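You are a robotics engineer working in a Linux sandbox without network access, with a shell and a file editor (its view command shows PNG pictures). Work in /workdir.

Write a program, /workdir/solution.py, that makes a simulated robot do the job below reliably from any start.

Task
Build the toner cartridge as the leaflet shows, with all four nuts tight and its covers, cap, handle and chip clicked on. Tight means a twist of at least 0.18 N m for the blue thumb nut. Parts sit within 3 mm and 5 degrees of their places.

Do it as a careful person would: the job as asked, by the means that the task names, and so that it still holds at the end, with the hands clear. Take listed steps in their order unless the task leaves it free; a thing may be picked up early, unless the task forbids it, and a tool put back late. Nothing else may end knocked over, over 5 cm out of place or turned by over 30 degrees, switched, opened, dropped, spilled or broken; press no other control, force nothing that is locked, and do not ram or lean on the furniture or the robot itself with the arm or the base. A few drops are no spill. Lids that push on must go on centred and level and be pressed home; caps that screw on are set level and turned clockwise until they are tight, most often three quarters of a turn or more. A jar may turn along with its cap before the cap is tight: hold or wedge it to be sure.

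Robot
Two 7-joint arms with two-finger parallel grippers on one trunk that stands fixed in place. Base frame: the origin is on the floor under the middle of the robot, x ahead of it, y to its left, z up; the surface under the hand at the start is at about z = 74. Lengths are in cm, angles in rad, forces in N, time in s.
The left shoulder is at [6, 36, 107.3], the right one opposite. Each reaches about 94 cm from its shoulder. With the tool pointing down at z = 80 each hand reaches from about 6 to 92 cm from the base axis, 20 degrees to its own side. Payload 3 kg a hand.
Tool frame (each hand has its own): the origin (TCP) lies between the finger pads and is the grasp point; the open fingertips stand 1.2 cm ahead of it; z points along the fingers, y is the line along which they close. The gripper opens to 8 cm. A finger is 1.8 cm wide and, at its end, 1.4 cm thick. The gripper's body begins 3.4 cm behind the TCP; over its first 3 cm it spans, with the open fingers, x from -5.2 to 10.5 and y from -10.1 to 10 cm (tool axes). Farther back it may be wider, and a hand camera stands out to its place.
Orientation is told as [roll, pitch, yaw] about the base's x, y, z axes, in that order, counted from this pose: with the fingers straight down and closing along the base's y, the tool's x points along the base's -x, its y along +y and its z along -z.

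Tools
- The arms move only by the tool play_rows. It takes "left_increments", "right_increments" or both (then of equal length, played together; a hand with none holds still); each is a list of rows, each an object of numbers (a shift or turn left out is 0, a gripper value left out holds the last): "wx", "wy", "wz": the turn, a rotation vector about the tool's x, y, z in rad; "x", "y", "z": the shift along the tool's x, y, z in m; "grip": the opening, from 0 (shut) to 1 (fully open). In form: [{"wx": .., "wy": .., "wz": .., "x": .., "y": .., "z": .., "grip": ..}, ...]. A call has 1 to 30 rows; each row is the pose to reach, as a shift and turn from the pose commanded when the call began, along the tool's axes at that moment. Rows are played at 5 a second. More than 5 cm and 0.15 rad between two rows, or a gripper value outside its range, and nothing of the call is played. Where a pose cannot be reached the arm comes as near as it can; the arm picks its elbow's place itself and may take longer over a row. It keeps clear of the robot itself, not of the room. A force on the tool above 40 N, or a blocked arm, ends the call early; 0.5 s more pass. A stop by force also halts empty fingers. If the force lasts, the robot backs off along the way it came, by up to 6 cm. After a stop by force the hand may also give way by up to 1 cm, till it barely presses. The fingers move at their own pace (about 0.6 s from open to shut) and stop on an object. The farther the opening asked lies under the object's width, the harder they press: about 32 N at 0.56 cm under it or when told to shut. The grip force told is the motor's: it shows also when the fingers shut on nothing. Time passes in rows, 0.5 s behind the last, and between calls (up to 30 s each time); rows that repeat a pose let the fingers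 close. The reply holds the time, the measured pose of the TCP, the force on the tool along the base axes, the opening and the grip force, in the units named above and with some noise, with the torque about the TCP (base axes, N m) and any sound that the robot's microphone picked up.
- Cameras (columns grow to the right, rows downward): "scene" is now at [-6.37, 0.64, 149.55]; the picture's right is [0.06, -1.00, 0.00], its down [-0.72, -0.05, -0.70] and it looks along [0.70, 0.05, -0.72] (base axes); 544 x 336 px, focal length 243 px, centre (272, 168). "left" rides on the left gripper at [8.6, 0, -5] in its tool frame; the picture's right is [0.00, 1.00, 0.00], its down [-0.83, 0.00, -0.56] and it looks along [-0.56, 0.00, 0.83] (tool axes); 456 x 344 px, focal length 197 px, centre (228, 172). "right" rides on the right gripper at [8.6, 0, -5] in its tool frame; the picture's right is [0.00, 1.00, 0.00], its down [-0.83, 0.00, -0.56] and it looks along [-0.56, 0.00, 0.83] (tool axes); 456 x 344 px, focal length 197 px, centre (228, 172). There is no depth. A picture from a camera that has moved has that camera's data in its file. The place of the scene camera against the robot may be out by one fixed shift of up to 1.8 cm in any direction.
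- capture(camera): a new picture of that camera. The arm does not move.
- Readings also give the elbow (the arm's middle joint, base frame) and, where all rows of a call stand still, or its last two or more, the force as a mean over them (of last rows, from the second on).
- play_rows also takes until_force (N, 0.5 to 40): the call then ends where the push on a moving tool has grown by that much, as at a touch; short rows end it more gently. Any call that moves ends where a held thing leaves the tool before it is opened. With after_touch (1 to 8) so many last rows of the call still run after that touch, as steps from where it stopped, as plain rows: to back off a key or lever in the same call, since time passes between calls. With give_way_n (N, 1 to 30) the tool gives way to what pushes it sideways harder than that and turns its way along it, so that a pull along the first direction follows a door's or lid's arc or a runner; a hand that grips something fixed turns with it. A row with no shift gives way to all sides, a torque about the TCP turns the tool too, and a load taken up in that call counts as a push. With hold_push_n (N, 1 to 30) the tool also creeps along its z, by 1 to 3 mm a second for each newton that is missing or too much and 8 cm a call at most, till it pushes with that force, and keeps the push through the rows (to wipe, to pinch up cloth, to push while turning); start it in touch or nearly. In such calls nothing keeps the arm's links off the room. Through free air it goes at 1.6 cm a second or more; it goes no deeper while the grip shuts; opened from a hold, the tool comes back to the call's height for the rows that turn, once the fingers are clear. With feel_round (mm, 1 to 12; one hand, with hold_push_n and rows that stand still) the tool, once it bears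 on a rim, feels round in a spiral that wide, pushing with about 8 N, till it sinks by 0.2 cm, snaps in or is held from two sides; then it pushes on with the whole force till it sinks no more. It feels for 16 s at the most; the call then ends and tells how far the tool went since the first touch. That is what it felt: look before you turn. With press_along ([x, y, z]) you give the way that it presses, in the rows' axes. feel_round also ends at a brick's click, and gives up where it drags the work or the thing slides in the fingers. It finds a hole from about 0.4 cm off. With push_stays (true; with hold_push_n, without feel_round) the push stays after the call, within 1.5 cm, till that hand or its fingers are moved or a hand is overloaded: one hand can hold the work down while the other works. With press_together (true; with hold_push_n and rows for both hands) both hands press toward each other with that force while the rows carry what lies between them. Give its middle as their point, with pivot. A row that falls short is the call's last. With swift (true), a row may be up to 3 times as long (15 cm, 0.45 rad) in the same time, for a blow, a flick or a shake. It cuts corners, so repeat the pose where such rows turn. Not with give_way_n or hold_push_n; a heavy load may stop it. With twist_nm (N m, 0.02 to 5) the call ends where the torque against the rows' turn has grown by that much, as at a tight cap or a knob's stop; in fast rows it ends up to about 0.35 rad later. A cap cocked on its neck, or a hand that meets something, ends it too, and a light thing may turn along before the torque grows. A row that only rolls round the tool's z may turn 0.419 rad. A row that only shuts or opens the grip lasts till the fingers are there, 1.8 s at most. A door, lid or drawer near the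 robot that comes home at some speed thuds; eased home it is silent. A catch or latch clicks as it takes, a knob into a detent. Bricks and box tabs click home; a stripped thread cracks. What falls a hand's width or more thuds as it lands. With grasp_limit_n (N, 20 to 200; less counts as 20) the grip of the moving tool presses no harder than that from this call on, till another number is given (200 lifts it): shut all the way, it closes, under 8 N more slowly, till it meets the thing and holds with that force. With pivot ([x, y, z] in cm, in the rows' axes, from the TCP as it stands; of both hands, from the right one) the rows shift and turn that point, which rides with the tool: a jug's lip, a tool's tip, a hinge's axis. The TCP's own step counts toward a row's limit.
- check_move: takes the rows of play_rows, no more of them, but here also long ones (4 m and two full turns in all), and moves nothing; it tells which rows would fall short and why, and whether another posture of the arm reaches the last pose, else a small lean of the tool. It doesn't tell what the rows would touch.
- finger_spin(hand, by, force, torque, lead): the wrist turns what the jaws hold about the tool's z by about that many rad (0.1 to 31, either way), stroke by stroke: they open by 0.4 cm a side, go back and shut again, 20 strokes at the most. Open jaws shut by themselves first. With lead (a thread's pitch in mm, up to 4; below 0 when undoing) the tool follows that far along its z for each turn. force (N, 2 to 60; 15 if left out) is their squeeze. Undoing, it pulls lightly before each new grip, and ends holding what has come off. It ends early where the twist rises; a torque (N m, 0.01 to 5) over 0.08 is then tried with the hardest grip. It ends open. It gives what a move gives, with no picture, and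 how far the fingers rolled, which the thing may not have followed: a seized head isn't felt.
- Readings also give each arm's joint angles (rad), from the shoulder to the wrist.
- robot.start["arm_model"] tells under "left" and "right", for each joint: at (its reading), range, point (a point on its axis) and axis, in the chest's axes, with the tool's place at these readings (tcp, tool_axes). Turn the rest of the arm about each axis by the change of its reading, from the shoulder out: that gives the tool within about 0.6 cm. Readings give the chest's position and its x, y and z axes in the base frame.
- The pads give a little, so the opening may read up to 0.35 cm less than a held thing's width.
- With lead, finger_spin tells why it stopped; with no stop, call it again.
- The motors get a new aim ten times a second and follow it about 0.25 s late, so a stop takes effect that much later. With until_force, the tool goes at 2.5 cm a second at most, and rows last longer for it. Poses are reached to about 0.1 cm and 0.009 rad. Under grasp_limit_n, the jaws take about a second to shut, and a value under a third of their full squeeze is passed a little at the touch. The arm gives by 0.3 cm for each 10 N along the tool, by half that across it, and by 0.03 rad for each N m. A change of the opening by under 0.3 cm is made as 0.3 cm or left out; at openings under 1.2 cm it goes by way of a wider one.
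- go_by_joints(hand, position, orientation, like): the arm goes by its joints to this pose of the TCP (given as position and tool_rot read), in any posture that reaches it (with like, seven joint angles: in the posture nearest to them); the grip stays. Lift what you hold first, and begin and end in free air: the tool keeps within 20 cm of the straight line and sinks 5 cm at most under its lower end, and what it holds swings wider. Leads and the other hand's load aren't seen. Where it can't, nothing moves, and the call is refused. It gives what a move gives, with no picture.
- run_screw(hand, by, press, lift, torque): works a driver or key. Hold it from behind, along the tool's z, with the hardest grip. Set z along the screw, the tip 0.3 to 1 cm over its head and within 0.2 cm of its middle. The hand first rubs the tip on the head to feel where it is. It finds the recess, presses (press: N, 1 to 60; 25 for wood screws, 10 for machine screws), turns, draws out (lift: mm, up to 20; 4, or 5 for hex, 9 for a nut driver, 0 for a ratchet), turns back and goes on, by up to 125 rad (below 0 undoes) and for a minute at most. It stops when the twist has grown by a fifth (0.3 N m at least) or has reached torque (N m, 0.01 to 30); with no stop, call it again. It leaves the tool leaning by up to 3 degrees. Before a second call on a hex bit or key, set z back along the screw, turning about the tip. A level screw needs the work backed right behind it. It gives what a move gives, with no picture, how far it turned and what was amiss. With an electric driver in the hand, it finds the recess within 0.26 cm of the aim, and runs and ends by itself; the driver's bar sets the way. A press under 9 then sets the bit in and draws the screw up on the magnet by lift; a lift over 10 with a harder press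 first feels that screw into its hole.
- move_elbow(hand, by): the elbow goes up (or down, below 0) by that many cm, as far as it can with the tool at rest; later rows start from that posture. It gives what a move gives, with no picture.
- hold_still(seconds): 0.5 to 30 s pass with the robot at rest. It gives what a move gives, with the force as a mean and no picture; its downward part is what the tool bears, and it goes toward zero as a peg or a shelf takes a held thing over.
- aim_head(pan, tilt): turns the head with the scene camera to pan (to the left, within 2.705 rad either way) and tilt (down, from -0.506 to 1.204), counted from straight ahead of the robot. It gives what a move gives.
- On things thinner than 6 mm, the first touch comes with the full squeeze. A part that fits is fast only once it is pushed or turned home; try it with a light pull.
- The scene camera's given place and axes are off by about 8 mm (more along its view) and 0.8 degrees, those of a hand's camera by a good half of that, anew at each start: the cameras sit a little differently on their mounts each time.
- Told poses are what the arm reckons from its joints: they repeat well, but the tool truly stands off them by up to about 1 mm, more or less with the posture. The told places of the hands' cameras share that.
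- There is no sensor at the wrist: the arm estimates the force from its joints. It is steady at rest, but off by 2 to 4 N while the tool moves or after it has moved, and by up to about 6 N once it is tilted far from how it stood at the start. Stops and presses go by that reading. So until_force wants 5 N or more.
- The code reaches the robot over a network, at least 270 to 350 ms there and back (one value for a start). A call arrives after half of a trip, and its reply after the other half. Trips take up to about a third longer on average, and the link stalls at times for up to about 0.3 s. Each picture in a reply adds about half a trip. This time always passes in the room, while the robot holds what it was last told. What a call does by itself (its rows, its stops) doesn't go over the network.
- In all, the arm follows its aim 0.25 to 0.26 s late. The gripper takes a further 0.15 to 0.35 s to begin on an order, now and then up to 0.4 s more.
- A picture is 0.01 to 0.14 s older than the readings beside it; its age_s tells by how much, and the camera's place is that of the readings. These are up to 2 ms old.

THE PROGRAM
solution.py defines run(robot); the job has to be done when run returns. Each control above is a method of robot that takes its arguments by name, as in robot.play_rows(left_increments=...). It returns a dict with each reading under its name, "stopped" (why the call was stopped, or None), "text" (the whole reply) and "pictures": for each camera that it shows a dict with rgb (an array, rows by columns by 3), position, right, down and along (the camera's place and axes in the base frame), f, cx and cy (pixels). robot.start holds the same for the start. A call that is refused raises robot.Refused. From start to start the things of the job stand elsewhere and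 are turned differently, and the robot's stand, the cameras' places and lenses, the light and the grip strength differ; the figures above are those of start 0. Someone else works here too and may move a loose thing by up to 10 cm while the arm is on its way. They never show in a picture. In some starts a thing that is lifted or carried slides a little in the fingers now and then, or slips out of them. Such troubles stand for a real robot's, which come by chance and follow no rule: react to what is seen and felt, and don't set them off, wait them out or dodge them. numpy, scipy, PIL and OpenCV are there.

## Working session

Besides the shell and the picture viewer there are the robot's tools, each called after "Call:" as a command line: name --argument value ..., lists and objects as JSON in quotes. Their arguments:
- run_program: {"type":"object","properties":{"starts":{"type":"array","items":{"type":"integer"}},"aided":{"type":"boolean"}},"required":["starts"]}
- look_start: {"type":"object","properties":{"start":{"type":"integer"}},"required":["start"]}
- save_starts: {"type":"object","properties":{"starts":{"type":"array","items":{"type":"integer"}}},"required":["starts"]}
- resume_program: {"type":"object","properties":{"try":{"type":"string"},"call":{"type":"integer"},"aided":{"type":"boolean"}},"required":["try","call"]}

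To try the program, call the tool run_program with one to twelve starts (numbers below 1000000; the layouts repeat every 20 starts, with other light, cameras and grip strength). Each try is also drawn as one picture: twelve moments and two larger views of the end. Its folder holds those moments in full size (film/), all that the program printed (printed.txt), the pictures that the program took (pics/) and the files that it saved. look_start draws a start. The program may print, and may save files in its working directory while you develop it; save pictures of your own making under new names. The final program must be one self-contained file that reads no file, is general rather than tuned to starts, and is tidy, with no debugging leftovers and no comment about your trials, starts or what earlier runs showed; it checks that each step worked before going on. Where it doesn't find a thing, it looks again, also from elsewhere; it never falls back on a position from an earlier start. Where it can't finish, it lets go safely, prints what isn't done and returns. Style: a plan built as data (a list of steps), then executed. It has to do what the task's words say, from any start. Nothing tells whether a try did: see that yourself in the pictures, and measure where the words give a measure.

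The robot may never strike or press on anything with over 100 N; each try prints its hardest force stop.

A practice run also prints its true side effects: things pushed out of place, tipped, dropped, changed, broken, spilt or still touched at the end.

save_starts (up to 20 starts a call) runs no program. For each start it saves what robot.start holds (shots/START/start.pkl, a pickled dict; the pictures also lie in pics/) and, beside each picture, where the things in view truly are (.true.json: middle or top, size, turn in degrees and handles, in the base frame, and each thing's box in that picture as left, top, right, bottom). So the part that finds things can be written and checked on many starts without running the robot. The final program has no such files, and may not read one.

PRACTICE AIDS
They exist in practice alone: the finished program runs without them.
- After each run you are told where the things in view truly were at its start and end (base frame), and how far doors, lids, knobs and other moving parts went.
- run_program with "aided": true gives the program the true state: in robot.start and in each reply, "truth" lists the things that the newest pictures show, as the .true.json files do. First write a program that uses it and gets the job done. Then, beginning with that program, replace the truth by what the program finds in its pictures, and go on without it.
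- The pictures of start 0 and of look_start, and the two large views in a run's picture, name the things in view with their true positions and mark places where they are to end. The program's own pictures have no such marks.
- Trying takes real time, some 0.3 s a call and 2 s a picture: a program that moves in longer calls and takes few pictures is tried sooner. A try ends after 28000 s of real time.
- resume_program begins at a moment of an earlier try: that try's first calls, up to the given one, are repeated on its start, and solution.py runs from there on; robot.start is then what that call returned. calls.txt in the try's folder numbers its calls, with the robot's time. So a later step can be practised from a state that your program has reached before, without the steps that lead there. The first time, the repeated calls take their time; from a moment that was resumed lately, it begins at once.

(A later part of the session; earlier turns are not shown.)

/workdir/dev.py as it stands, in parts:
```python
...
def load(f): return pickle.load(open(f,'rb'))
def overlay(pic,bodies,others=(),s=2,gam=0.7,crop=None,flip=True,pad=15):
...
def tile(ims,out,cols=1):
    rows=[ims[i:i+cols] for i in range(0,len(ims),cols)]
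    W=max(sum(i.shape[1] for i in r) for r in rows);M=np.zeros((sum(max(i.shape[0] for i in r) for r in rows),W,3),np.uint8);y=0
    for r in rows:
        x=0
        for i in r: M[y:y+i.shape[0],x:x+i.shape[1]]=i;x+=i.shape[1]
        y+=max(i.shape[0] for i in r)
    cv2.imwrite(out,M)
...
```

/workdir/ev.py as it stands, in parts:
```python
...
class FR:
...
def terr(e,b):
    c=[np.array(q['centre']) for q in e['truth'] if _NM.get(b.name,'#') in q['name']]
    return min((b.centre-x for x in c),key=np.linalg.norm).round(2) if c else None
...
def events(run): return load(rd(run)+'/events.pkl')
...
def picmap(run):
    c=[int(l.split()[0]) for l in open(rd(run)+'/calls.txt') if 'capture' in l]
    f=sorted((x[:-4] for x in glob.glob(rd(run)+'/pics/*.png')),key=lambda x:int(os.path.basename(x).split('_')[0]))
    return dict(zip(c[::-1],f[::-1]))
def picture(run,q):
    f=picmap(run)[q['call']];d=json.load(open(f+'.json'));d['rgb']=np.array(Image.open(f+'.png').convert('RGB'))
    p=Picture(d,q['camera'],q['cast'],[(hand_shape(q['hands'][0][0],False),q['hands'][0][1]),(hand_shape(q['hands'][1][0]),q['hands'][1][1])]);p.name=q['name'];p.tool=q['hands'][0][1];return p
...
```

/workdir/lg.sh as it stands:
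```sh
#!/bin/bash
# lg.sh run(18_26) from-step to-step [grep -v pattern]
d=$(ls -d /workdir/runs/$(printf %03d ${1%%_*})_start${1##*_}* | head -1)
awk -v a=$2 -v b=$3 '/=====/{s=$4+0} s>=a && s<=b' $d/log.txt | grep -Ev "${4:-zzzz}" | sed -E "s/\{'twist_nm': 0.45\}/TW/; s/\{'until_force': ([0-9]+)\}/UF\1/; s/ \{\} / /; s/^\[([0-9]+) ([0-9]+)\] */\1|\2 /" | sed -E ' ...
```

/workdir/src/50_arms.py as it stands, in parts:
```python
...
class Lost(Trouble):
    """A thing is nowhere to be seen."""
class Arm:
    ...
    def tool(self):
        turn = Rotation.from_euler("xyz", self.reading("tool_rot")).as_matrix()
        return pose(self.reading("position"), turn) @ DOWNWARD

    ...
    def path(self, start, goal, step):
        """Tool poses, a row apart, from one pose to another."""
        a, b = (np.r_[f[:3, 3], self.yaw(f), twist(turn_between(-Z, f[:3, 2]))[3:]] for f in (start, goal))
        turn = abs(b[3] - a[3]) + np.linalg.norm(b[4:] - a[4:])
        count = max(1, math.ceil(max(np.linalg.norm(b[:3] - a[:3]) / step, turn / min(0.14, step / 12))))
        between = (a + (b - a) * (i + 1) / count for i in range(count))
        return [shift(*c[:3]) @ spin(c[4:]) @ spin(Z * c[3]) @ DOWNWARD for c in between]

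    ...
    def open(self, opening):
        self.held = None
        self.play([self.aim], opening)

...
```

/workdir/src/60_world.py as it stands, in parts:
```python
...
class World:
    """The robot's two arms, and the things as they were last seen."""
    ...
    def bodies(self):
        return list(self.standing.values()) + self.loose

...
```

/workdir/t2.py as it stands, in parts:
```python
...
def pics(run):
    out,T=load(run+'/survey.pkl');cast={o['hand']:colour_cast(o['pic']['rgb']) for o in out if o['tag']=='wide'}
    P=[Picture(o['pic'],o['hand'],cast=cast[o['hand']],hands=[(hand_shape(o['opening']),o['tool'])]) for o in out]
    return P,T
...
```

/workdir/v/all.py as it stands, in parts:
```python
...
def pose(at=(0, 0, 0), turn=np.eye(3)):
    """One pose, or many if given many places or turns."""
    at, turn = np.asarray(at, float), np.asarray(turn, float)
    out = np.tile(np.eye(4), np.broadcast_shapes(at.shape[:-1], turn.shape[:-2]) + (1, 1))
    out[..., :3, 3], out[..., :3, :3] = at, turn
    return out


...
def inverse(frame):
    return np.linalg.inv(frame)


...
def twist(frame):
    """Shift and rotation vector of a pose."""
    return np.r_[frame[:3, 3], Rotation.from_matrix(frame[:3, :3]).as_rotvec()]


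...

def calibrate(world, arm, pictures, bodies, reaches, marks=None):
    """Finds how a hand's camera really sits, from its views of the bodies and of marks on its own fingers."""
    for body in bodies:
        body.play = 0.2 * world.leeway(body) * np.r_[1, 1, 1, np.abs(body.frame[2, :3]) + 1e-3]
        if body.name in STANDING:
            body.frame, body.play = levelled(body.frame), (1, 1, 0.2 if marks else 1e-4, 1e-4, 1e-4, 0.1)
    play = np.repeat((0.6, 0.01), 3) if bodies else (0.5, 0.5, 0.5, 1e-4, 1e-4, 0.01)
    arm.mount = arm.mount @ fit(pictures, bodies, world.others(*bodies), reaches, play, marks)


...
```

```bash
cd /workdir && W=175 ./lg.sh 30_66 19 19 "track|  q" | head -150
```

```text
525|984 ===== 19 click on the drum guard (wall 1615 cpu 145)
525|984 route right seat=True c2.14 w5.94 lean[.2,.19] tool[64.93,-25.31,76.86] to[78.08,5.02,77.5] 
530|995 refind #169 guard True 0.79/1.23 d[.12,.36,.27][0,.0,-.006] at[65.05,-24.9,76.28] err[.15,.2,-.22] 
530|995 examine True [32.64,2.07,1.43] 
530|995 route right seat=True c1.93 w5.94 lean[.2,.19] tool[65.05,-24.95,77.13] to[78.08,5.02,77.5] 
534|1002 . r UF8 at [65.03,-24.99,77.17] F [-1.1,.2,4.3] M [-.12,.06,.07] op 7.31 0.0   
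535|1004 take op 5.94 f 36.8 
537|1009 holds  n1 gain 0.18 kept 1.07[.08,.01,-.13] best 1.40[.14,.01,-.09] d[.01,.1,.04][.04,0,-.01] 
539|1013 holds #171 n2 gain 0.05 kept 1.40[.13,.02,-.25] best 1.57[.11,-.01,-.17] d[.02,.01,.08][.03,0,0] 
540|1016 hold #170 guard  0.55/0.85 d[0,-.01,.02][.015,.006,-.003] at[78.03,5.02,81.65] slant0.01 err[.23,.02,-.25] 
542|1018 hold #173 guard  0.71/0.80 d[0,.0,.09][.024,0,-.001] at[78.09,4.64,79.38] slant0.02 err[.19,-.06,-.12] 
545|1022 hold #175 guard  0.70/0.82 d[0,-.02,.01][.004,-.001,-.002] at[78.14,4.62,79.37] slant0.01 err[.14,-.08,-.13] 
547|1026 . r UF7 at [78.23,4.68,79.94] F [1.9,1.5,.7] M [-.02,.03,-.02] op 5.94 37.0 STOP r3 force  
548|1028 . r {HP8,} at [78.24,4.77,79.92] F [-.2,.2,6.9] M [-.24,-.08,-.09] op 5.94 36.1   
549|1045 . r {HP8,,'feel_round': 4} at [78.12,5.25,79.57] F [-3.5,-2.8,5.2] M [-.43,0,.07] op 5.94 37.0   [('right hand out of reach,approached as far as the arm can','row 6 (
550|1045 holds  n1 gain 0.13 kept 1.17[-.06,-.1,-.03] best 1.45[.1,-.13,-.08] d[.05,.19,-.05][.04,0,0] 
552|1048 holds #178 n2 gain 0.05 kept 1.42[.04,-.09,-.07] best 1.64[.15,-.12,-.12] d[.04,.15,-.05][.04,0,0] 
553|1053 hold #177 guard  0.47/0.94 d[0,-.04,.07][.018,-.001,.001] at[78.04,5.21,78.83] slant0.04 err[.04,-.09,-.07] 
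553|1053 put_on True rel[-.67,.01,.27] cpu2.5
554|1054 . r at [78.16,5.27,79.57] F [-6.3,-3.7,10.7] M [-.37,.07,.02] op 5.94 37.1   
555|1055 . r at [78.19,5.31,79.57] F [-6.6,-3.9,13.2] M [-.39,.11,.06] op 5.94 37.1   
556|1056 . r at [78.19,5.31,79.57] F [-5.1,-4.0,16.8] M [-.44,.2,.02] op 5.94 36.7   
557|1058 . r at [78.2,5.31,79.56] F [-8.1,-5.6,20.1] M [-.41,.2,.05] op 5.94 36.7   
558|1059 . r at [78.26,5.34,79.54] F [-8.6,-5.7,23.5] M [-.43,.31,0] op 5.94 36.6   
559|1060 . r at [78.28,5.34,79.54] F [-9.2,-5.2,27.0] M [-.45,.28,.01] op 5.94 37.1   
560|1062 . r at [78.31,5.36,79.54] F [-6.7,-5.0,30.4] M [-.52,.3,-.02] op 5.94 37.1   
561|1063 . r at [78.34,5.39,79.56] F [3.9,1.6,4.1] M [-.3,.16,-.04] op 5.94 36.9   
561|1063 push False 
567|1072 refind #179 housing True 0.58/0.55 d[.38,.41,-.23][0,.001,-.014] at[72.49,4.37,77.12] err[.28,-.23,-.19] cpu4.3
567|1072 refind #180 guard True 0.79/1.19 d[-.37,.29,.23][.054,.042,-.019] at[78.31,4.93,78.78] slant0.07 err[.11,-.27,-.12] 
567|1072 examine True [.15,1.0,.07] cpu4.8
567|1072 route left seat=True c1.74 w5.94 lean[.16,.1] tool[78.22,4.89,79.56] to[78.46,4.96,77.47] 
572|1088 refind #181 housing True 0.63/0.62 d[.01,.4,-.06][-.002,.001,.02] at[72.47,4.77,77.06] err[.26,.17,-.25] cpu3.8
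572|1088 refind #182 guard True 0.66/1.18 d[-.6,.16,-.44][-.053,-.044,-.001] at[78.48,5.62,78.39] err[.28,.42,-.51] 
572|1088 examine True [.15,.12,.03] cpu4.3
572|1088 stance left seat=False c0.60 w-1.4 lean[.15] tool[80.82,5.76,79.44] to[73.24,4.85,73.7] 
577|1100 . l UF7 at [80.89,5.64,79.69] F [-.2,1.5,.3] M [-.35,-.06,.16] op 0.0 27.4 STOP r4 force  
578|1101 . l at [80.89,5.64,79.67] F [-2.2,2.3,4.2] M [-.32,-.02,.15] op 0.0 27.7   
579|1102 . l at [80.89,5.64,79.66] F [-3.8,3.1,7.4] M [-.31,.01,.16] op 0.0 26.5   
580|1103 . l at [80.9,5.64,79.65] F [-5.6,4.0,10.8] M [-.29,.07,.14] op 0.0 27.4   
581|1104 . l at [80.92,5.62,79.64] F [-7.5,4.8,15.2] M [-.27,.12,.13] op 0.0 26.8   
582|1106 . l at [81.0,5.57,79.61] F [-8.1,5.6,17.9] M [-.33,.15,.11] op 0.0 27.1   
583|1107 . l at [81.08,5.56,79.64] F [-4.4,3.8,21.0] M [-.31,.17,.12] op 0.0 26.9   
584|1108 . l at [81.09,5.55,79.63] F [-6.1,4.6,24.2] M [-.28,.22,.08] op 0.0 27.1   
585|1109 . l at [81.1,5.54,79.63] F [-9.5,6.0,29.2] M [-.27,.31,.1] op 0.0 26.3   
586|1111 . l at [81.12,5.53,79.62] F [-10.5,6.6,32.3] M [-.26,.36,.06] op 0.0 26.6   
587|1112 . l at [81.12,5.52,79.68] F [.1,.9,1.8] M [-.3,-.02,.12] op 0.0 27.1   
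587|1112 push False 
588|1114 stance left seat=False c0.23 w-1.4 lean[0] tool[79.75,12.03,79.56] to[73.34,4.74,73.89] 
593|1120 . l UF7 at [79.85,11.94,79.74] F [1.0,.2,-.5] M [-.08,.06,.12] op 0.0 26.6 STOP r5 force  
594|1121 . l at [79.87,11.94,79.72] F [-1.1,.8,3.3] M [-.05,.1,.14] op 0.0 26.9   
595|1123 . l at [79.9,11.94,79.71] F [.2,.9,5.8] M [-.02,.1,.11] op 0.0 26.9   
596|1124 . l at [79.89,11.93,79.7] F [-3.9,2.3,11.6] M [-.01,.17,.1] op 0.0 26.6   
597|1125 . l at [79.9,11.93,79.7] F [-4.7,2.6,14.1] M [0,.19,.1] op 0.0 26.6   
598|1126 . l at [79.92,11.93,79.7] F [-6.3,3.1,17.4] M [.01,.23,.09] op 0.0 27.1   
599|1128 . l at [80.01,11.96,79.69] F [-8.1,3.9,22.7] M [.04,.28,.06] op 0.0 27.1   
600|1129 . l at [80.03,11.95,79.69] F [-7.6,4.3,25.2] M [.03,.29,.06] op 0.0 26.9   
601|1130 . l at [80.05,11.95,79.68] F [-10.0,5.1,30.3] M [.04,.33,.08] op 0.0 26.7   
602|1131 . l at [80.03,11.92,79.75] F [.1,.2,-.4] M [-.06,.05,.09] op 0.0 26.8   
602|1131 push False 
603|1133 stance left seat=False c0.80 w-1.4 lean[.3] tool[81.47,-1.07,79.74] to[73.41,4.7,73.93] 
607|1140 . l UF7 at [81.61,-1.33,79.58] F [.7,.2,-.5] M [-.28,-.13,.17] op 0.0 27.2 STOP r4 force  
608|1141 . l at [81.6,-1.34,79.56] F [-.4,1.0,3.4] M [-.3,-.07,.18] op 0.0 26.9   
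609|1142 . l at [81.6,-1.34,79.56] F [0,1.5,6.0] M [-.27,-.08,.17] op 0.0 26.8   
610|1143 . l at [81.61,-1.34,79.55] F [-1.7,2.3,9.1] M [-.23,-.04,.18] op 0.0 27.1   
611|1145 . l at [81.62,-1.34,79.55] F [-4.2,3.5,13.4] M [-.21,.01,.19] op 0.0 26.9   
612|1146 . l at [81.64,-1.35,79.54] F [-5.8,4.2,16.4] M [-.2,.05,.19] op 0.0 27.0   
613|1147 . l at [81.68,-1.35,79.53] F [-7.4,5.0,21.6] M [-.14,.12,.18] op 0.0 27.1   
614|1148 . l at [81.76,-1.39,79.53] F [-8.3,5.2,24.5] M [-.14,.12,.16] op 0.0 27.3   
615|1150 . l at [81.77,-1.39,79.53] F [-8.8,4.7,28.6] M [-.15,.17,.16] op 0.0 26.7   
616|1151 . l at [81.81,-1.41,79.52] F [-10.7,5.3,30.9] M [-.16,.18,.18] op 0.0 26.5   
617|1152 . l at [81.71,-1.41,79.58] F [1.3,1.0,.8] M [-.28,-.02,.12] op 0.0 26.8   
617|1152 push False 
618|1154 press_home None cpu1.6
622|1158 refind #186 housing True 0.63/0.54 d[.19,.12,-.39][.003,-.002,.002] at[72.85,4.47,76.95] err[.34,.07,-.36] cpu4.4
622|1158 refind #187 guard True 0.88/1.30 d[.42,.54,.04][.049,.019,-.011] at[79.02,5.22,78.43] slant0.05 err[.32,.22,-.57] 
622|1158 examine True [.22,.51,.06] cpu5.0
622|1158 route left seat=True c1.47 w5.94 lean[.15,.1] tool[78.93,5.2,79.2] to[78.8,5.16,77.31] 
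625|1170 . l UF8 at [78.9,5.16,79.64] F [-.2,1.9,.4] M [-.43,-.23,.12] op 7.31 0.1 STOP r6 force  
626|1172 take TROUBLE the fingers met something on their way to the guard
630|1176 refind #188 housing True 0.65/0.63 d[-.07,.08,.13][-.004,0,.0] at[72.77,4.56,77.09] err[.26,.16,-.22] cpu3.9
630|1176 refind #189 guard True 0.89/1.21 d[-.1,-.06,.14][-.001,-.003,.003] at[78.94,5.32,78.56] slant0.05 err[.24,.22,-.44] 
630|1176 examine True [.23,.47,.06] cpu4.5
630|1176 stance left seat=False c1.07 w-1.4 lean[.15] tool[81.12,5.54,79.47] to[73.54,4.65,73.72] 
635|1188 . l UF7 at [81.17,5.51,79.68] F [-.4,2.1,.7] M [-.3,-.14,.18] op 0.0 28.6 STOP r4 force  
636|1189 . l at [81.13,5.54,79.68] F [-1.4,1.6,3.5] M [-.17,-.12,.17] op 0.0 28.5   
637|1190 . l at [81.18,5.52,79.66] F [-.6,1.9,6.5] M [-.18,-.1,.17] op 0.0 28.4   
638|1192 . l at [81.18,5.52,79.65] F [-2.7,2.9,10.3] M [-.17,-.07,.15] op 0.0 29.0   
639|1193 . l at [81.19,5.52,79.64] F [-5.1,4.0,14.9] M [-.14,0,.16] op 0.0 28.3   
640|1194 . l at [81.19,5.52,79.64] F [-6.2,3.2,17.7] M [-.18,.04,.15] op 0.0 28.2   
641|1195 . l at [81.2,5.51,79.63] F [-8.5,4.2,22.3] M [-.13,.11,.17] op 0.0 28.4   
642|1196 . l at [81.21,5.51,79.63] F [-10.4,5.1,25.6] M [-.13,.15,.15] op 0.0 28.5   
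643|1198 . l at [81.28,5.49,79.62] F [-9.0,5.8,29.0] M [-.16,.2,.08] op 0.0 28.5   
644|1199 . l at [81.29,5.48,79.62] F [-11.5,6.9,32.1] M [-.18,.23,.09] op 0.0 28.2   
645|1200 . l at [81.19,5.53,79.68] F [.6,.5,1.1] M [-.2,-.02,.13] op 0.0 28.2   
645|1200 push False 
646|1202 stance left seat=False c0.38 w-1.4 lean[0] tool[79.96,12.01,79.69] to[73.54,4.73,74.0] 
650|1207 . l UF7 at [80.13,11.79,79.75] F [.2,.5,.9] M [-.21,-.03,.14] op 0.0 28.6 STOP r3 force  
651|1208 . l at [80.16,11.78,79.73] F [-.8,.9,3.5] M [-.18,-.01,.14] op 0.0 28.6   
652|1210 . l at [80.24,11.76,79.71] F [-.2,1.3,7.6] M [-.19,-.01,.13] op 0.0 28.9   
653|1211 . l at [80.24,11.76,79.71] F [-2.3,2.2,11.0] M [-.17,.05,.12] op 0.0 28.5   
654|1212 . l at [80.27,11.74,79.69] F [-4.8,2.7,15.5] M [-.13,.07,.12] op 0.0 28.6   
655|1213 . l at [80.31,11.74,79.7] F [-6.2,3.4,18.7] M [-.14,.11,.1] op 0.0 28.5   
656|1214 . l at [80.32,11.74,79.7] F [-6.1,2.4,23.2] M [-.14,.12,.09] op 0.0 28.2   
657|1216 . l at [80.34,11.73,79.69] F [-7.3,2.8,25.9] M [-.13,.14,.09] op 0.0 28.2   
658|1217 . l at [80.35,11.73,79.69] F [-9.2,3.5,29.4] M [-.12,.18,.07] op 0.0 28.7   
659|1218 . l at [80.37,11.72,79.69] F [-12.1,4.6,34.1] M [-.1,.24,.05] op 0.0 28.8   
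660|1219 . l at [80.37,11.72,79.76] F [-.6,1.2,1.2] M [-.24,-.03,.1] op 0.0 29.0   
660|1219 push False 
661|1221 stance right seat=False c0.91 w-1.4 lean[.3] tool[81.83,-1.11,79.75] to[73.72,4.51,73.95] 
667|1234 . r UF7 at [82.09,-1.34,79.52] F [1.6,.4,1.9] M [-.12,.32,.06] op 0.0 24.1 STOP r4 force  
668|1235 . r at [82.11,-1.33,79.5] F [.5,1.2,5.4] M [-.09,.35,.07] op 0.0 23.9   
669|1236 . r at [82.13,-1.33,79.49] F [-.9,.5,8.3] M [-.11,.38,.06] op 0.0 23.8   
670|1238 . r at [82.13,-1.32,79.49] F [-2.9,-.6,11.5] M [-.12,.43,.08] op 0.0 24.1   
671|1239 . r at [82.13,-1.33,79.49] F [-5.0,-1.8,15.8] M [-.13,.48,.1] op 0.0 24.5   
672|1240 . r at [82.22,-1.32,79.48] F [-3.8,-2.3,17.9] M [-.11,.44,.04] op 0.0 24.4   
673|1242 . r at [82.23,-1.31,79.47] F [-6.2,-3.6,22.2] M [-.13,.5,.03] op 0.0 24.1   
674|1243 . r at [82.28,-1.26,79.47] F [-4.3,-3.2,23.5] M [-.08,.51,.06] op 0.0 24.8   
675|1244 . r at [82.29,-1.25,79.46] F [-7.6,-4.9,27.7] M [-.1,.56,.03] op 0.0 24.6   
676|1245 . r at [82.36,-1.22,79.46] F [-8.4,-5.3,30.8] M [-.2,.55,.05] op 0.0 24.5   
677|1246 . r at [82.35,-1.29,79.51] F [.2,1.9,1.4] M [-.32,.27,-.04] op 0.0 24.5   
677|1246 push False 
678|1248 press_home None cpu1.6
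683|1257 refind #193 housing True 0.66/0.64 d[-.1,.37,-.25][-.002,.002,.017] at[73.11,4.61,77.04] err[.2,.21,-.27] cpu3.5
683|1257 refind #194 guard True 0.92/1.20 d[-.02,.33,-.02][-.011,.003,.003] at[79.28,5.37,78.56] slant0.04 err[.18,.27,-.44] 
683|1257 examine True [.21,.57,.06] cpu4.1
683|1257 STOP the guard could not be brought to its place
```

```bash
cd /workdir && W=150 ./lg.sh 30_66 0 18 "  q|route|\. [lr] |holds|take|examine" | cut -c1-130 | grep -v "^.*hold #" | awk 'NR<=200' | sed -E 's/ d\[[^]]*\]\[[^]]*\]//' | head -150
```

```text
0|0 ===== 0 find the parts (wall 0 cpu 0)
12|31 refind #0 housing True 0.77/1.04 at[73.94,4.14,76.59] err[.34,.34,-.31] 
12|31 refind #1 housing False 0.86/1.04 d[0,.0,0] at[73.9,4.04,76.53] err[.3,.24,-.37] cpu2.6
12|31 housing 1.68 [.22,.13,-.21]; rack 1.85 ; mat 1.84 ; tray 1.11 ; leaflet 0.00 ; drum 1.63 [.5,.25,-.38]; supply 0.89 [.54,.24
12|31 ===== 1 set the housing within reach (wall 108 cpu 32)
17|59 refind #2 housing True 0.86/0.94 at[73.8,3.78,76.57] err[.2,-.02,-.33] 
23|71 ===== 2 lay in the auger (wall 149 cpu 33)
27|77 refind #3 auger True 0.66/0.82 at[64.95,45.34,76.32] err[.05,.24,-.28] 
34|90 track #5 housing True 0.81/0.42 at[71.44,3.56,76.68] slant0.01 err[.34,-.34,-.22] 
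37|94 track #7 housing True 0.68/0.36 at[71.48,3.61,76.76] err[.38,-.29,-.14] 
40|98 put_on True rel[-.2,.06,2.47] cpu1.6
46|106 refind #9 housing True 0.86/0.85 at[71.53,3.82,76.62] slant0.01 err[.23,-.08,-.28] 
46|106 refind #10 auger True 0.71/0.93 at[67.14,2.99,76.61] slant0.06 err[.24,-.11,-.29] 
46|106 stance left seat=False c1.00 w2.1 lean[.01] tool[68.38,-8.12,78.54] to[72.31,3.92,73.66] 
52|119 ease_in None 
56|122 refind #11 housing True 0.84/0.86 at[71.64,3.95,76.65] slant0.01 err[.24,-.05,-.25] 
56|122 refind #12 auger True 0.65/0.76 at[67.19,3.7,75.67] err[.19,0,-.23] 
56|122 ===== 3 lay in the supply roller (wall 218 cpu 38)
60|130 refind #13 supply True 0.82/1.12 at[65.01,40.25,76.3] err[.11,.15,-.3] 
69|150 track #16 housing True 0.87/0.29 at[71.7,3.71,76.67] slant0.01 err[.3,-.29,-.23] 
71|152 track #18 housing True 0.75/0.22 at[71.71,3.7,76.7] slant0.01 err[.31,-.3,-.2] 
75|157 put_on True rel[.04,-.03,2.44] cpu2.3
81|165 refind #20 housing True 0.78/0.74 at[71.64,3.85,76.61] err[.24,-.15,-.29] 
81|165 refind #21 supply True 0.83/0.97 at[71.97,3.87,75.53] err[.27,-.13,-.47] 
81|165 ===== 4 lay in the developer roller (wall 272 cpu 42)
85|173 refind #22 developer True 0.66/0.89 at[65.0,35.09,76.2] err[.1,.19,-.4] 
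92|185 track #24 housing True 0.79/0.36 at[71.71,3.69,76.73] slant0.01 err[.31,-.31,-.17] 
95|189 track #26 housing True 0.75/0.39 at[71.68,3.69,76.75] err[.28,-.31,-.15] 
102|202 put_on True rel[.18,.03,2.0] cpu2.6
108|210 refind #29 housing True 0.82/0.70 at[71.69,3.9,76.64] err[.19,-.1,-.26] 
108|210 refind #30 developer True 0.70/0.54 at[73.89,3.61,76.94] err[.19,-.39,-.26] 
116|230 track #33 housing True 0.76/0.33 at[71.73,3.6,76.72] slant0.01 err[.33,-.3,-.18] 
118|232 track #35 housing True 0.76/0.36 at[71.75,3.59,76.74] slant0.01 err[.35,-.31,-.16] 
121|236 put_on True rel[.05,-.05,1.84] cpu2.5
127|244 refind #37 housing True 0.80/0.67 at[71.66,3.85,76.61] slant0.01 err[.26,-.05,-.29] 
127|244 refind #38 developer True 0.72/0.51 at[73.79,4.04,76.13] slant0.01 err[.09,-.06,-.27] 
127|244 ===== 5 lay in the charge roller (wall 403 cpu 54)
131|252 refind #39 charge True 0.67/0.91 at[64.98,24.51,76.23] err[.18,.11,-.37] 
137|264 track #41 housing True 0.78/0.31 at[71.76,3.67,76.78] err[.36,-.23,-.12] 
140|268 track #43 housing True 0.70/0.27 at[71.79,3.56,76.84] err[.39,-.34,-.06] 
144|273 put_on True rel[-.02,-.05,1.5] cpu1.6
150|281 refind #45 housing True 0.77/0.63 at[71.68,3.81,76.61] err[.28,-.09,-.29] 
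150|281 refind #46 charge True 0.87/0.97 at[78.21,4.37,76.96] slant0.03 err[.31,-.03,-.44] 
150|281 stance right seat=False c2.19 w1.3000000000000003 lean[.4] tool[79.66,-6.73,78.79] to[72.46,3.92,73.66] 
158|301 ease_in None 
163|312 refind #47 housing True 0.62/0.78 at[71.91,4.24,76.57] err[.21,.24,-.33] 
163|312 refind #48 charge True 0.87/0.86 at[78.7,5.34,75.85] err[.5,.34,-.95] 
163|312 ===== 6 lay in the drum (wall 498 cpu 60)
167|318 refind #49 drum True 0.77/1.01 at[64.98,29.78,76.07] err[.08,.18,-.53] 
175|337 track #52 housing True 0.68/0.15 at[72.03,3.83,76.72] err[.33,-.17,-.18] 
177|339 track #54 housing True 0.76/0.15 at[72.08,3.71,76.72] slant0.01 err[.38,-.29,-.18] 
181|344 put_on True rel[-.05,-.05,2.0] cpu2.7
187|352 refind #56 housing True 0.78/0.47 at[72.15,3.98,76.62] slant0.01 err[.25,-.12,-.28] cpu3.5
187|352 refind #57 drum True 0.85/1.06 at[76.72,4.68,75.82] err[.22,-.02,-.38] 
187|352 ===== 7 put on the left bearing bar (wall 559 cpu 67)
192|365 refind #58 bar True 0.60/1.42 at[57.08,-38.24,75.71] err[.18,-.14,-.19] 
202|387 track #61 housing True 0.60/0.08 at[72.18,3.94,76.92] err[.28,-.16,.02] 
204|389 track #63 housing True 0.57/0.05 at[72.17,3.89,76.94] err[.27,-.21,.04] 
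218|421 refind #66 housing True 0.68/0.56 at[72.22,3.84,76.72] err[.22,-.16,-.18] cpu2.0
218|421 oversee  cpu2.1
218|421 put_on False rel[-7.35,-15.09,16.03] cpu4.4
223|434 track #69 housing True 0.58/-.03 at[72.24,3.84,76.95] err[.24,-.16,.05] 
225|436 track #71 housing True 0.50/-.02 at[72.23,3.81,76.96] err[.23,-.19,.06] 
239|469 refind #74 housing False 0.50/-.02 d[0,0,.0] at[72.23,3.81,76.96] err[.23,-.19,.06] cpu1.7
244|482 search housing 1.59 [72.2,4.2,76.52] err[.2,.2,-.38] cpu3.0
244|482 oversee  cpu4.8
244|482 put_on False rel[-24.26,-66.7,18.81] cpu6.9
250|502 put_on TROUBLE the bar can't be mounted as it is held
256|513 set_down None 
261|523 refind #78 housing True 0.59/0.71 at[72.11,4.16,76.54] err[.11,.16,-.36] cpu2.6
261|523 refind #79 bar True 0.71/1.34 at[68.38,4.27,77.52] err[.18,.17,-.48] 
268|538 refind #80 housing True 0.67/0.73 at[72.21,4.27,76.53] err[.21,.27,-.37] 
268|538 refind #81 bar True 0.76/1.34 at[68.45,4.37,77.62] err[.25,.27,-.38] 
278|559 track #84 housing True 0.81/0.28 at[72.42,4.28,76.84] err[.42,.28,-.06] 
281|562 track #86 housing True 0.79/0.31 at[72.4,4.7,76.83] err[.4,.7,-.07] 
284|566 track #88 housing True 0.75/0.21 d[0,.13,-.01] at[72.38,4.83,76.82] err[.38,.83,-.08] 
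294|587 refind #90 housing True 0.78/0.78 at[72.16,4.17,76.66] err[.16,.17,-.24] 
294|587 oversee  
294|587 put_on False rel[-2.94,-12.15,15.12] cpu2.7
299|600 track #93 housing True 0.82/0.34 at[72.45,4.25,76.85] err[.45,.25,-.05] 
301|602 track #95 housing True 0.77/0.24 at[72.46,4.23,76.83] err[.46,.23,-.07] 
307|609 track #98 housing True 0.79/0.17 at[72.47,4.25,76.81] err[.47,.25,-.09] 
309|611 put_on True rel[.03,-.01,.24] cpu2.2
315|619 refind #100 housing True 0.66/0.71 at[72.24,4.2,76.7] err[.24,.2,-.2] 
315|619 refind #101 bar True 0.80/1.32 at[71.5,17.48,77.9] err[.1,.18,-.3] 
315|619 ===== 8 put on the right bearing bar (wall 997 cpu 93)
320|628 refind #102 bar True 0.63/1.43 at[73.07,-38.22,75.69] err[.17,-.12,-.21] 
324|633 refind #103 bar True 0.57/1.38 at[73.08,-38.23,75.83] err[.18,-.13,-.07] 
330|644 track #105 housing True 0.65/0.23 at[72.36,4.09,76.92] err[.35,.09,.02] 
333|648 track #107 housing True 0.63/0.20 at[72.37,3.97,76.93] err[.36,-.03,.03] 
340|656 track #110 housing True 0.66/0.18 at[72.42,3.95,76.95] err[.41,-.05,.05] 
342|658 put_on True rel[-.04,.02,.11] cpu2.0
348|666 refind #112 housing True 0.65/0.70 at[72.36,3.9,76.66] err[.35,-.11,-.24] cpu3.8
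348|666 refind #113 bar True 0.67/1.22 at[74.95,-9.14,78.19] err[.15,-.14,-.01] 
348|666 ===== 9 click on the hopper lid (wall 1076 cpu 101)
352|677 refind #114 lid True 0.62/1.05 at[65.06,-17.02,76.09] err[.16,.18,-.21] 
359|691 track #116 housing True 0.62/0.41 at[72.36,3.94,76.73] err[.35,-.06,-.17] 
362|695 track #118 housing True 0.66/0.41 at[72.36,3.97,76.78] err[.35,-.04,-.12] 
365|698 put_on True rel[-.05,.05,.22] cpu1.9
373|709 push True 
379|716 refind #120 housing True 0.64/0.76 at[72.27,3.87,76.63] err[.26,-.13,-.27] 
379|716 refind #121 lid True 0.64/0.74 at[67.59,3.28,77.74] err[.19,-.12,-.26] 
379|716 ===== 10 put on the metering bar (wall 1168 cpu 105)
383|724 refind #122 metering True 0.70/1.31 at[65.14,-32.62,75.6] err[.24,-.12,-.2] 
388|734 refind #123 metering True 0.75/1.28 at[64.75,-32.31,75.52] err[-.15,.19,-.28] 
393|745 track #125 housing True 0.66/0.23 at[72.12,4.39,76.74] err[.11,.39,-.16] 
395|748 track #127 housing True 0.73/0.12 at[72.16,4.39,76.75] err[.15,.39,-.15] 
397|751 put_on True rel[.03,.06,.33] cpu1.6
403|758 refind #129 housing True 0.68/0.69 at[72.1,4.22,76.63] err[.19,.22,-.27] 
403|758 refind #130 metering True 0.85/1.04 at[71.66,4.19,77.82] err[.16,.19,-.08] 
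403|758 ===== 11 put on nut 1 (wall 1236 cpu 110)
407|767 refind #131 housing True 0.57/0.24 at[71.75,4.21,76.92] err[-.16,.2,.02] cpu3.2
407|767 refind #132 nut True 0.66/0.98 at[60.47,1.15,74.79] slant0.69 err[-.33,.15,-.21] 
417|791 set_down None 
423|803 refind #134 nut True 0.69/1.28 at[60.65,24.93,75.06] err[.25,.23,-.24] 
432|822 track #137 housing False 0.57/0.24 d[0,.0,0] at[71.75,4.21,76.92] err[-.16,.2,.02] 
434|825 refind #138 housing True 0.73/0.82 at[72.13,4.19,76.62] err[.22,.19,-.28] 
434|825 oversee  
439|837 track #141 housing True 0.68/0.47 at[72.19,4.31,76.92] slant0.01 err[.28,.31,.02] 
441|839 track #143 housing True 0.69/0.37 at[72.19,4.36,76.9] err[.28,.35,0] 
445|849 put_on True rel[-.28,-.21,.53] cpu4.2
451|856 refind #144 housing True 0.67/0.88 at[72.01,4.26,76.66] slant0.01 err[.3,.15,-.24] 
451|856 refind #145 nut True 0.81/1.26 at[71.44,-2.06,79.24] err[.34,.14,-.26] 
451|856 ===== 12 put on nut 2 (wall 1408 cpu 127)
456|868 refind #146 housing True 0.64/0.81 at[72.07,3.88,76.93] slant0.01 err[.36,-.22,-.18] 
456|868 refind #147 nut True 0.82/1.29 at[57.69,6.55,75.17] err[.29,-.15,-.13] 
462|880 track #149 housing True 0.53/0.52 at[72.12,3.9,77.18] err[.41,-.2,.07] 
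465|884 track #151 housing True 0.52/0.28 at[72.09,3.94,77.15] err[.37,-.16,.04] 
468|890 put_on True rel[.03,0,.76] cpu1.6
474|897 refind #152 housing True 0.57/0.80 at[72.12,3.98,77.04] slant0.01 err[.41,-.12,-.07] 
474|897 refind #153 nut True 0.68/1.15 at[72.04,-9.43,79.67] err[.34,-.13,-.23] 
474|897 ===== 13 put on nut 3 (wall 1461 cpu 134)
479|909 refind #154 nut True 0.62/1.19 at[55.49,14.77,75.03] err[.19,.17,-.27] cpu1.6
483|914 refind #155 nut True 0.75/1.28 at[55.54,14.78,75.19] err[.24,.18,-.11] 
490|925 track #157 housing True 0.61/0.60 at[72.15,3.94,77.16] slant0.01 err[.4,.12,-.15] 
493|930 track #159 housing True 0.62/0.50 at[72.18,4.03,77.16] slant0.01 err[.44,.21,-.15] 
496|934 put_on True rel[.07,-.06,.86] cpu1.5
502|941 refind #160 housing True 0.57/0.86 at[72.16,4.0,77.1] slant0.01 err[.41,.18,-.21] 
502|941 refind #161 nut True 0.63/1.11 at[69.86,10.28,79.25] err[.26,.18,-.25] 
502|941 ===== 14 put on nut 4 (wall 1521 cpu 141)
506|949 refind #162 nut True 0.63/1.06 at[54.09,-11.22,74.73] slant0.69 err[.29,-.22,-.27] 
513|964 track #164 housing True 0.65/0.64 at[72.26,3.94,77.25] err[.51,.13,-.06] 
515|966 track #166 housing True 0.61/0.46 at[72.24,3.96,77.28] err[.49,.15,-.03] 
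519|976 put_on True rel[-.26,-.03,.59] 
525|984 refind #167 housing True 0.65/1.08 at[72.17,3.94,77.17] slant0.01 err[.52,.13,-.14] 
525|984 refind #168 nut True 0.74/1.21 at[68.84,17.25,79.69] err[.34,.15,-.21] 
```

```bash
cd /workdir && W=175 ./lg.sh 30_66 19 19 "xxx" | grep track | head -4; cat ev.py | head -40; python3 ev.py 1.5 2 30_66 170 172 173 176
```

```text
540|1016 track #172 housing True 0.59/0.25 d[-.03,-.23,.11][.006,.001,-.016] at[72.14,3.98,77.28] slant0.01 err[.53,-.12,-.03] 
542|1018 track #174 housing True 0.69/-.00 d[.06,-.06,.1][-.006,-.005,-.003] at[72.19,3.95,77.37] err[.58,-.15,.06] 
545|1022 track #176 housing True 0.75/-.00 d[-.03,-.04,-.02][0,0,-.001] at[72.16,3.91,77.35] err[.55,-.19,.04] 
574|1094 track #183 housing True 0.53/-.02 d[.08,-.13,.19][.001,-.001,-.002] at[72.56,4.65,77.25] err[.35,.05,-.06] 
# replay of logged events
from dev import *
import dev, json
from PIL import Image
class FR:
    def __init__(s): s.start=load('shots/0/start.pkl')
exec(open('/workdir/dbg.py').read().split('def _pics')[0].split('def _r(')[1].join(['def _r(','']))
_NM=dict(housing='housing',auger='auger',supply='supply',developer='developer',charge='charge',drum='imaging',bar='bearing',lid='lid',metering='metering',guard='guard',nut='nut',cap='cap',chip='chip',handle='handle')
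def terr(e,b):
    c=[np.array(q['centre']) for q in e['truth'] if _NM.get(b.name,'#') in q['name']]
    return min((b.centre-x for x in c),key=np.linalg.norm).round(2) if c else None
def rd(run): return run if os.path.isdir(run) else sorted(glob.glob(f"/workdir/runs/{int(run.split('_')[0]):03d}_start{run.split('_')[1]}*"))[0]
@functools.lru_cache(None)
def events(run): return load(rd(run)+'/events.pkl')
@functools.lru_cache(None)
def picmap(run):
    c=[int(l.split()[0]) for l in open(rd(run)+'/calls.txt') if 'capture' in l]
    f=sorted((x[:-4] for x in glob.glob(rd(run)+'/pics/*.png')),key=lambda x:int(os.path.basename(x).split('_')[0]))
    return dict(zip(c[::-1],f[::-1]))
def picture(run,q):
    f=picmap(run)[q['call']];d=json.load(open(f+'.json'));d['rgb']=np.array(Image.open(f+'.png').convert('RGB'))
    p=Picture(d,q['camera'],q['cast'],[(hand_shape(q['hands'][0][0],False),q['hands'][0][1]),(hand_shape(q['hands'][1][0]),q['hands'][1][1])]);p.name=q['name'];p.tool=q['hands'][0][1];return p
def event(run,i):
    e=events(run)[i];w=World(FR());_restore(w,e['snap'])
    for a,q in zip(w.arms,e['snap']['arms']):
        a.news[a.name+'_position']=q['tool'][:3,3];a.news[a.name+'_tool_rot']=Rotation.from_matrix(q['tool'][:3,:3]@np.diag([-1.,1,-1])).as_euler('xyz');a.news[a.name+'_opening']=q['opening']
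    b=w.bodies[e['body']] if e['body'] is not None else Body(KINDS[e['name']].shape,e['before'],name=e['name'])
    return e,w,[picture(run,q) for q in e['pics']],b
def show(items,s=1.5,cols=2,crop=None,out='v/e.png',pad=25):
    ims=[]
    for run,i in items:
        e,w,ps,b=event(run,i);b.frame=e.get('after',b.frame)
        ims+=[overlay(p,[b],w.others(b),s=s,crop=crop,pad=pad) for p in ps]
    tile(ims,out,cols)
if __name__=='__main__':
    a=sys.argv[1:];s=float(a[0]);items=[];run=None
    for x in a[2:]:
        if '_' in x: run=x
        else: items.append((run,int(x)))
    show(items,abs(s),int(a[1]),'auto' if s<0 else None)
```

```bash
cd /workdir && cat v/s1.py; cat dev.py | head -60; ls runs/030_start66/pics | head -14; grep -a -m1 "leaflet" runs/030_start66/log.txt; for s in 62 64 65 67 73 76 79; do grep -a -m1 "leaflet" runs/030_start$s/log.txt | cut -c1-230; done
```

```text
import sys;sys.path.insert(0,'/workdir')
from ev import *
def wide(run):
    d=rd(run);out=[]
    for f,h in (('002_right','right'),('004_left','left')):
        j=json.load(open(f'{d}/pics/{f}.json'));j['rgb']=np.array(Image.open(f'{d}/pics/{f}.png').convert('RGB'))
        cam=pose(j['position'],Rotation.from_matrix(np.stack([j['right'],j['down'],j['along']],1)).as_matrix())
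        out.append(Picture(j,cam,colour_cast(j['rgb']),[(hand_shape(8.0,False),cam@inverse(MOUNT0))]))
    return out
if __name__=='__main__':
  for run in sys.argv[1:]:
    ps=wide(run)
    for rep in range(3):
        w=World(FR());t=time.time();s=''
        for name in ("housing","rack","tray","mat"):
            body=unplaced(name)
            found=[w.spot([p],body,WORK_AREA,[KINDS[name].level]) for p in ps]
            b=best_of(found);s+=f'{name} '+' '.join(f'{f.match:.2f}/{f.rating:.2f}@{f.centre[:2].round(0)}' if f else '-' for f in found)+'; '
            if w.adopt(body,b,0.8): w.standing[name]=body
        print(run,s,round(time.time()-t,1))
import glob,pickle,sys,os,time
def source(upto=99):
    return ''.join(open(f).read() for f in sorted(glob.glob('/workdir/src/[0-9]*.py')) if int(os.path.basename(f)[:2])<=upto)
exec(compile(source(),'/workdir/v/all.py','exec'));open('/workdir/v/all.py','w').write(source())
np.set_printoptions(precision=3,suppress=True,linewidth=170)
def load(f): return pickle.load(open(f,'rb'))
def overlay(pic,bodies,others=(),s=2,gam=0.7,crop=None,flip=True,pad=15):
    im=cv2.resize((255*(pic.rgb/255)**gam).astype(np.uint8)[:,:,::-1],None,fx=s,fy=s,interpolation=cv2.INTER_CUBIC);allp=[]
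    for b in bodies:
        rest=[(c.shape,c.frame) for c in bodies if c is not b]+list(others)
        pts,px,n=pic.edges_of(b.shape,b.frame,rest);allp.append(px)
        e,st=pic.nearest_edges(px,n,1.5)
        for p,ee,ss in zip(px,e,st):
            cv2.circle(im,(int((p[0]*s-.5)*16),int((p[1]*s-.5)*16)),12 if s<3 else 18,(0,255,0) if abs(ee)<.7 and ss>4 else (0,0,255),-1,cv2.LINE_AA,4)
    if crop=='auto':
        a=np.concatenate(allp)
        crop=(*np.maximum(a.min(0)-pad,0),*(a.max(0)+pad)) if len(a) else (0,0,50,50)
    if crop is not None: c=[int(x*s) for x in crop];im=im[c[1]:c[3],c[0]:c[2]]
    return np.ascontiguousarray(im[::-1,::-1] if flip else im)
def tile(ims,out,cols=1):
    rows=[ims[i:i+cols] for i in range(0,len(ims),cols)]
    W=max(sum(i.shape[1] for i in r) for r in rows);M=np.zeros((sum(max(i.shape[0] for i in r) for r in rows),W,3),np.uint8);y=0
    for r in rows:
        x=0
        for i in r: M[y:y+i.shape[0],x:x+i.shape[1]]=i;x+=i.shape[1]
        y+=max(i.shape[0] for i in r)
    cv2.imwrite(out,M)
def toolpose(r,h): return pose(r[h+'_position'],Rotation.from_euler('xyz',r[h+'_tool_rot']).as_matrix()@np.diag([-1.,1,-1]))
MOUNT0=pose((8.6,0,-5),np.array([[0,1,0],[-.8269,0,-.5624],[-.5624,0,.8269]]).T)
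CAL=load('/workdir/cal203.pkl')
def P203(i,f=None):
    h='right' if i<32 else 'left';d=load(f or f'/workdir/runs/007_start203/w{i:02d}.pkl')
    p=Picture(d['pic'],h,untwist(CAL[h,6][:6]));p.tool=p.told@inverse(MOUNT0);p.cast=(-.02,.01,0) if i<32 else (-.04,.025,0);p.hands=[(hand_shape(8),p.tool)]
    return p
def fit_dims(build,P,items,free=None,reaches=(3,2,1.5,1.5),prior=0.3):
    """items: list of (pictures, Body, others[, build args]); alternates joint GN on dims + body poses"""
    keys=free or list(P);P=dict(P);P0=dict(P)
    for reach in reaches:
        A=[];E=[];S=[]
        for k,it in enumerate(items):
            pics,body,others=it[:3];arg=it[3:] 
            sh=build(P,*arg);body.shape=sh
            alt=[build({**P,q:P[q]+1e-5},*arg) for q in keys]
            for pic in pics:
                eye=apply(inverse(body.frame),pic.eye);base=sh.edges(eye)[0]
                pts,px,n=pic.edges_of(sh,body.frame,others)
                if not len(pts): continue
                from scipy.spatial import cKDTree
                idx=cKDTree(apply(body.frame,base)).query(pts)[1]
                e,st=pic.nearest_edges(px,n,reach)
                J=np.zeros((len(pts),len(keys)+6*len(items)))
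                for j,a in enumerate(alt):
                    q=a.edges(eye)[0]
                    if len(q)==len(base): J[:,j]=((pic.project(apply(body.frame,q[idx]))-px)*n).sum(1)/1e-5
                for j in range(6):
                    J[:,len(keys)+6*k+j]=((pic.project(apply(body.frame@untwist(np.eye(6)[j]*1e-5),base[idx]))-px)*n).sum(1)/1e-5
                A.append(J);E.append(e);S.append(st)
        A,E,S=map(np.concatenate,(A,E,S));tr=S**2/(S**2+64)
        w=np.r_[np.full(len(keys),1/prior**2),np.concatenate([1/np.array(it[1].play)**2 for it in items])]
        x=np.zeros(len(w));cur=np.zeros(len(w));cur[:len(keys)]=[P[q]-P0[q] for q in keys]
000_left.json
000_left.png
000_right.json
000_right.png
000_scene.json
000_scene.png
002_right.json
002_right.png
004_left.json
004_left.png
007_left.json
007_left.png
009_right.json
009_right.png
[12 31] housing 1.68 [0.22, 0.13, -0.21]; rack 1.85 ; mat 1.84 ; tray 1.11 ; leaflet 0.00 ; drum 1.63 [0.5, 0.25, -0.38]; supply 0.89 [0.54, 0.24, -0.31]; developer 1.64 [0.54, 0.27, -0.3]; charge 1.48 [0.36, 0.14, -0.38]; auger 0.67 [0.45, 0.28, -0.32]; guard 1.87 [0.03, -0.16, -0.49]; metering 1.85 [0.14, -0.71, -1.63]; lid 1.68 [0.11, -0.15, -0.26]; bar 1.85 [0.01, -0.14, -0.44]; bar 1.90 [0.14, -0.72, -1.01]; cap 1.96 [0.14, 0.1, -0.32]; handle 1.62 ; nut 1.96 [0.23, 0.14, -0.38]; nut 1.98 [0.24, 0.16, -0.3]; nut 1.59 [0.31, 0.08, -0.42]; nut 1.48 [-0.01, 0.08, -0.6]; chip 1.67  leaflet [85.32, 4.02, 74.0]
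[12 33] housing 2.07 [0.07, -0.06, 0.0]; rack 1.88 ; mat 1.90 ; tray 1.45 ; leaflet 0.00 ; drum 1.24 [0.03, 0.06, -0.1]; supply 0.98 [0.03, 0.08, -0.23]; developer 0.74 [0.01, 0.03, -0.17]; charge 1.75 [0.01, -0.02, -0.1]; auger 0
[12 31] housing 2.06 [-0.06, -0.03, -0.03]; rack 1.84 ; mat 1.94 ; tray 1.49 ; leaflet 0.00 ; drum 1.84 [-0.06, 0.01, 0.04]; supply 1.07 [-0.06, -0.04, -0.15]; developer 0.90 [-0.04, -0.06, -0.17]; charge 1.69 [-0.13, -0.07, 0.0];
[12 32] housing 2.10 [-0.07, 0.08, -0.05]; rack 1.72 ; mat 1.92 ; tray 1.49 ; leaflet 0.00 ; drum 1.40 [0.04, 0.08, -0.01]; supply 0.91 [-0.02, 0.01, -0.09]; developer 0.78 [0.04, 0.04, -0.19]; charge 1.68 [-0.01, -0.01, 0.03]; au
[12 31] housing 2.00 [0.03, 0.09, -0.07]; rack 1.84 ; mat 1.97 ; tray 1.43 ; leaflet 0.00 ; drum 1.87 [0.03, 0.23, -0.07]; supply 1.05 [-0.01, 0.16, -0.18]; developer 0.83 [-0.02, 0.12, -0.23]; charge 1.69 [-0.03, 0.13, -0.15]; au
[12 30] housing 2.00 [0.04, -0.05, -0.02]; rack 1.91 ; mat 1.90 ; tray 1.45 ; leaflet 0.00 ; drum 1.88 [0.05, 0.05, -0.1]; supply 1.00 [0.11, 0.09, -0.19]; developer 0.96 [0.09, 0.01, -0.2]; charge 1.68 [0.03, -0.08, -0.07]; auger
[12 32] housing 1.93 [-0.03, 0.0, -0.03]; rack 1.90 ; mat 1.84 ; tray 1.46 ; leaflet 0.00 ; drum 1.84 [-0.01, 0.08, -0.05]; supply 1.06 [0.07, 0.05, -0.13]; developer 0.83 [0.03, 0.05, -0.17]; charge 1.65 [0.06, -0.04, -0.07]; aug
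[12 31] housing 1.95 [-0.03, 0.03, -0.05]; rack 1.94 ; mat 1.84 ; tray 1.50 ; leaflet 0.00 ; drum 1.00 [0.03, -0.06, -0.18]; supply 0.93 [0.1, -0.0, -0.12]; developer 0.83 [-0.05, -0.05, -0.18]; charge 1.61 [-0.03, -0.11, 0.02]; a
```

```bash
cd /workdir && cat > v/s2.py <<'E'
# offline replay of the survey
import sys;sys.path.insert(0,'/workdir')
from ev import *
import dev
def prep(run):
    ev=events(run);pics={}
    for e in ev[:4]:
        if e['name']=='housing' and e['n']<=14:
            for q in e['pics']: pics[q['call']]=q
    return [pics[c] for c in sorted(pics)],ev[0]['truth']
def replay(run,hook=None):
    qs,truth=prep(run);w=World(FR());it=iter(qs);made=[]
    def told(q):
        d=json.load(open(picmap(run)[q['call']]+'.json'))
        return pose(d['position'],Rotation.from_matrix(np.stack([d['right'],d['down'],d['along']],1)).as_matrix())
    for a in w.arms:
        q=next(q for q in qs if q['name']==a.name);a.mount=inverse(q['hands'][0][1])@told(q);a.told=a.mount
    def view(arm,*a,**k):
        q=next(it);assert q['name']==arm.name;p=picture(run,q);p.camera=p.tool@arm.mount;made.append(p);return p
    w.view=view
    def search(b): raise Lost(b.name)
    w.search=search
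    G=dev.__dict__;real=G['calibrate']
    def cal(world,arm,ps,bodies,reaches,marks=None):
        real(world,arm,ps,bodies,reaches,marks)
        if hook: hook(world,arm,ps,bodies,marks)
    G['calibrate']=cal
    try: G['survey'](w)
    finally: G['calibrate']=real
    return w,made,truth
def errs(w,truth):
    return {b.name:terr(dict(truth=truth),b) for b in w.bodies if terr(dict(truth=truth),b) is not None}
if __name__=='__main__':
    for run in sys.argv[1:]:
        def hook(w,arm,ps,bodies,marks):
            d=twist(inverse(arm.told)@arm.mount);print(' ',arm.name,len(bodies),d[:3].round(2),d[3:].round(4),[f'{b.name} {b.match:.2f} z{b.frame[2,3]-74:.2f}' for b in bodies[:4]])
        w,ps,truth=replay(run,hook)
        print(run,errs(w,truth))
        tile([overlay(p,[b for b in w.bodies if b.name!='leaflet'],s=1.5) for p in ps],'v/e.png',2)
E
export OMP_NUM_THREADS=1 OPENBLAS_NUM_THREADS=1; python3 v/s2.py 30_66
```

```text
  left 3 [-0.16  0.18  0.39] [-0.006  0.006 -0.01 ] ['rack 0.90 z0.00', 'mat 0.81 z-0.00', 'tray 0.74 z0.00']
  left 0 [-0.15  0.3   0.8 ] [-0.006  0.006 -0.004] []
  left 4 [-0.18  0.31  0.76] [-0.001  0.006 -0.007] ['housing 0.86 z-0.42', 'rack 0.85 z-0.37', 'mat 0.84 z-0.38', 'tray 0.73 z-0.38']
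  right 3 [ 0.28 -0.07 -0.24] [-0.005  0.006  0.007] ['rack 0.88 z0.00', 'mat 0.76 z-0.00', 'tray 0.67 z0.00']
  right 0 [0.24 0.13 0.28] [-0.005  0.006 -0.012] []
  right 4 [0.29 0.18 0.22] [-0.002  0.009  0.001] ['housing 0.68 z-0.47', 'rack 0.73 z-0.33', 'mat 0.76 z-0.40', 'tray 0.57 z-0.37']
  left 21 [-0.18  0.33  0.76] [-0.     0.006 -0.007] ['housing 0.84 z-0.41', 'rack 0.39 z-0.07', 'mat 0.88 z-0.37', 'tray 0.60 z-0.00']
  right 21 [0.38 0.14 0.11] [-0.001  0.007  0.001] ['housing 0.63 z-0.21', 'rack 0.90 z-0.30', 'mat 0.82 z-0.32', 'tray 0.70 z-0.25']
30_66 {'housing': array([ 0.18,  0.13, -0.16]), 'drum': array([ 0.5 ,  0.27, -0.36]), 'supply': array([ 0.55,  0.25, -0.34]), 'developer': array([ 0.54,  0.29, -0.29]), 'charge': array([ 0.24,  0.14, -0.35]), 'auger': array([ 0.39,  0.26, -0.32]), 'guard': array([ 0.01, -0.13, -0.44]), 'metering': array([ 0.03, -0.24, -0.65]), 'lid': array([ 0.15, -0.07, -0.4 ]), 'bar': array([ 0.  , -0.11, -0.39]), 'cap': array([ 0.1 ,  0.11, -0.31]), 'nut': array([ 0.02, -0.1 , -1.01])}
```

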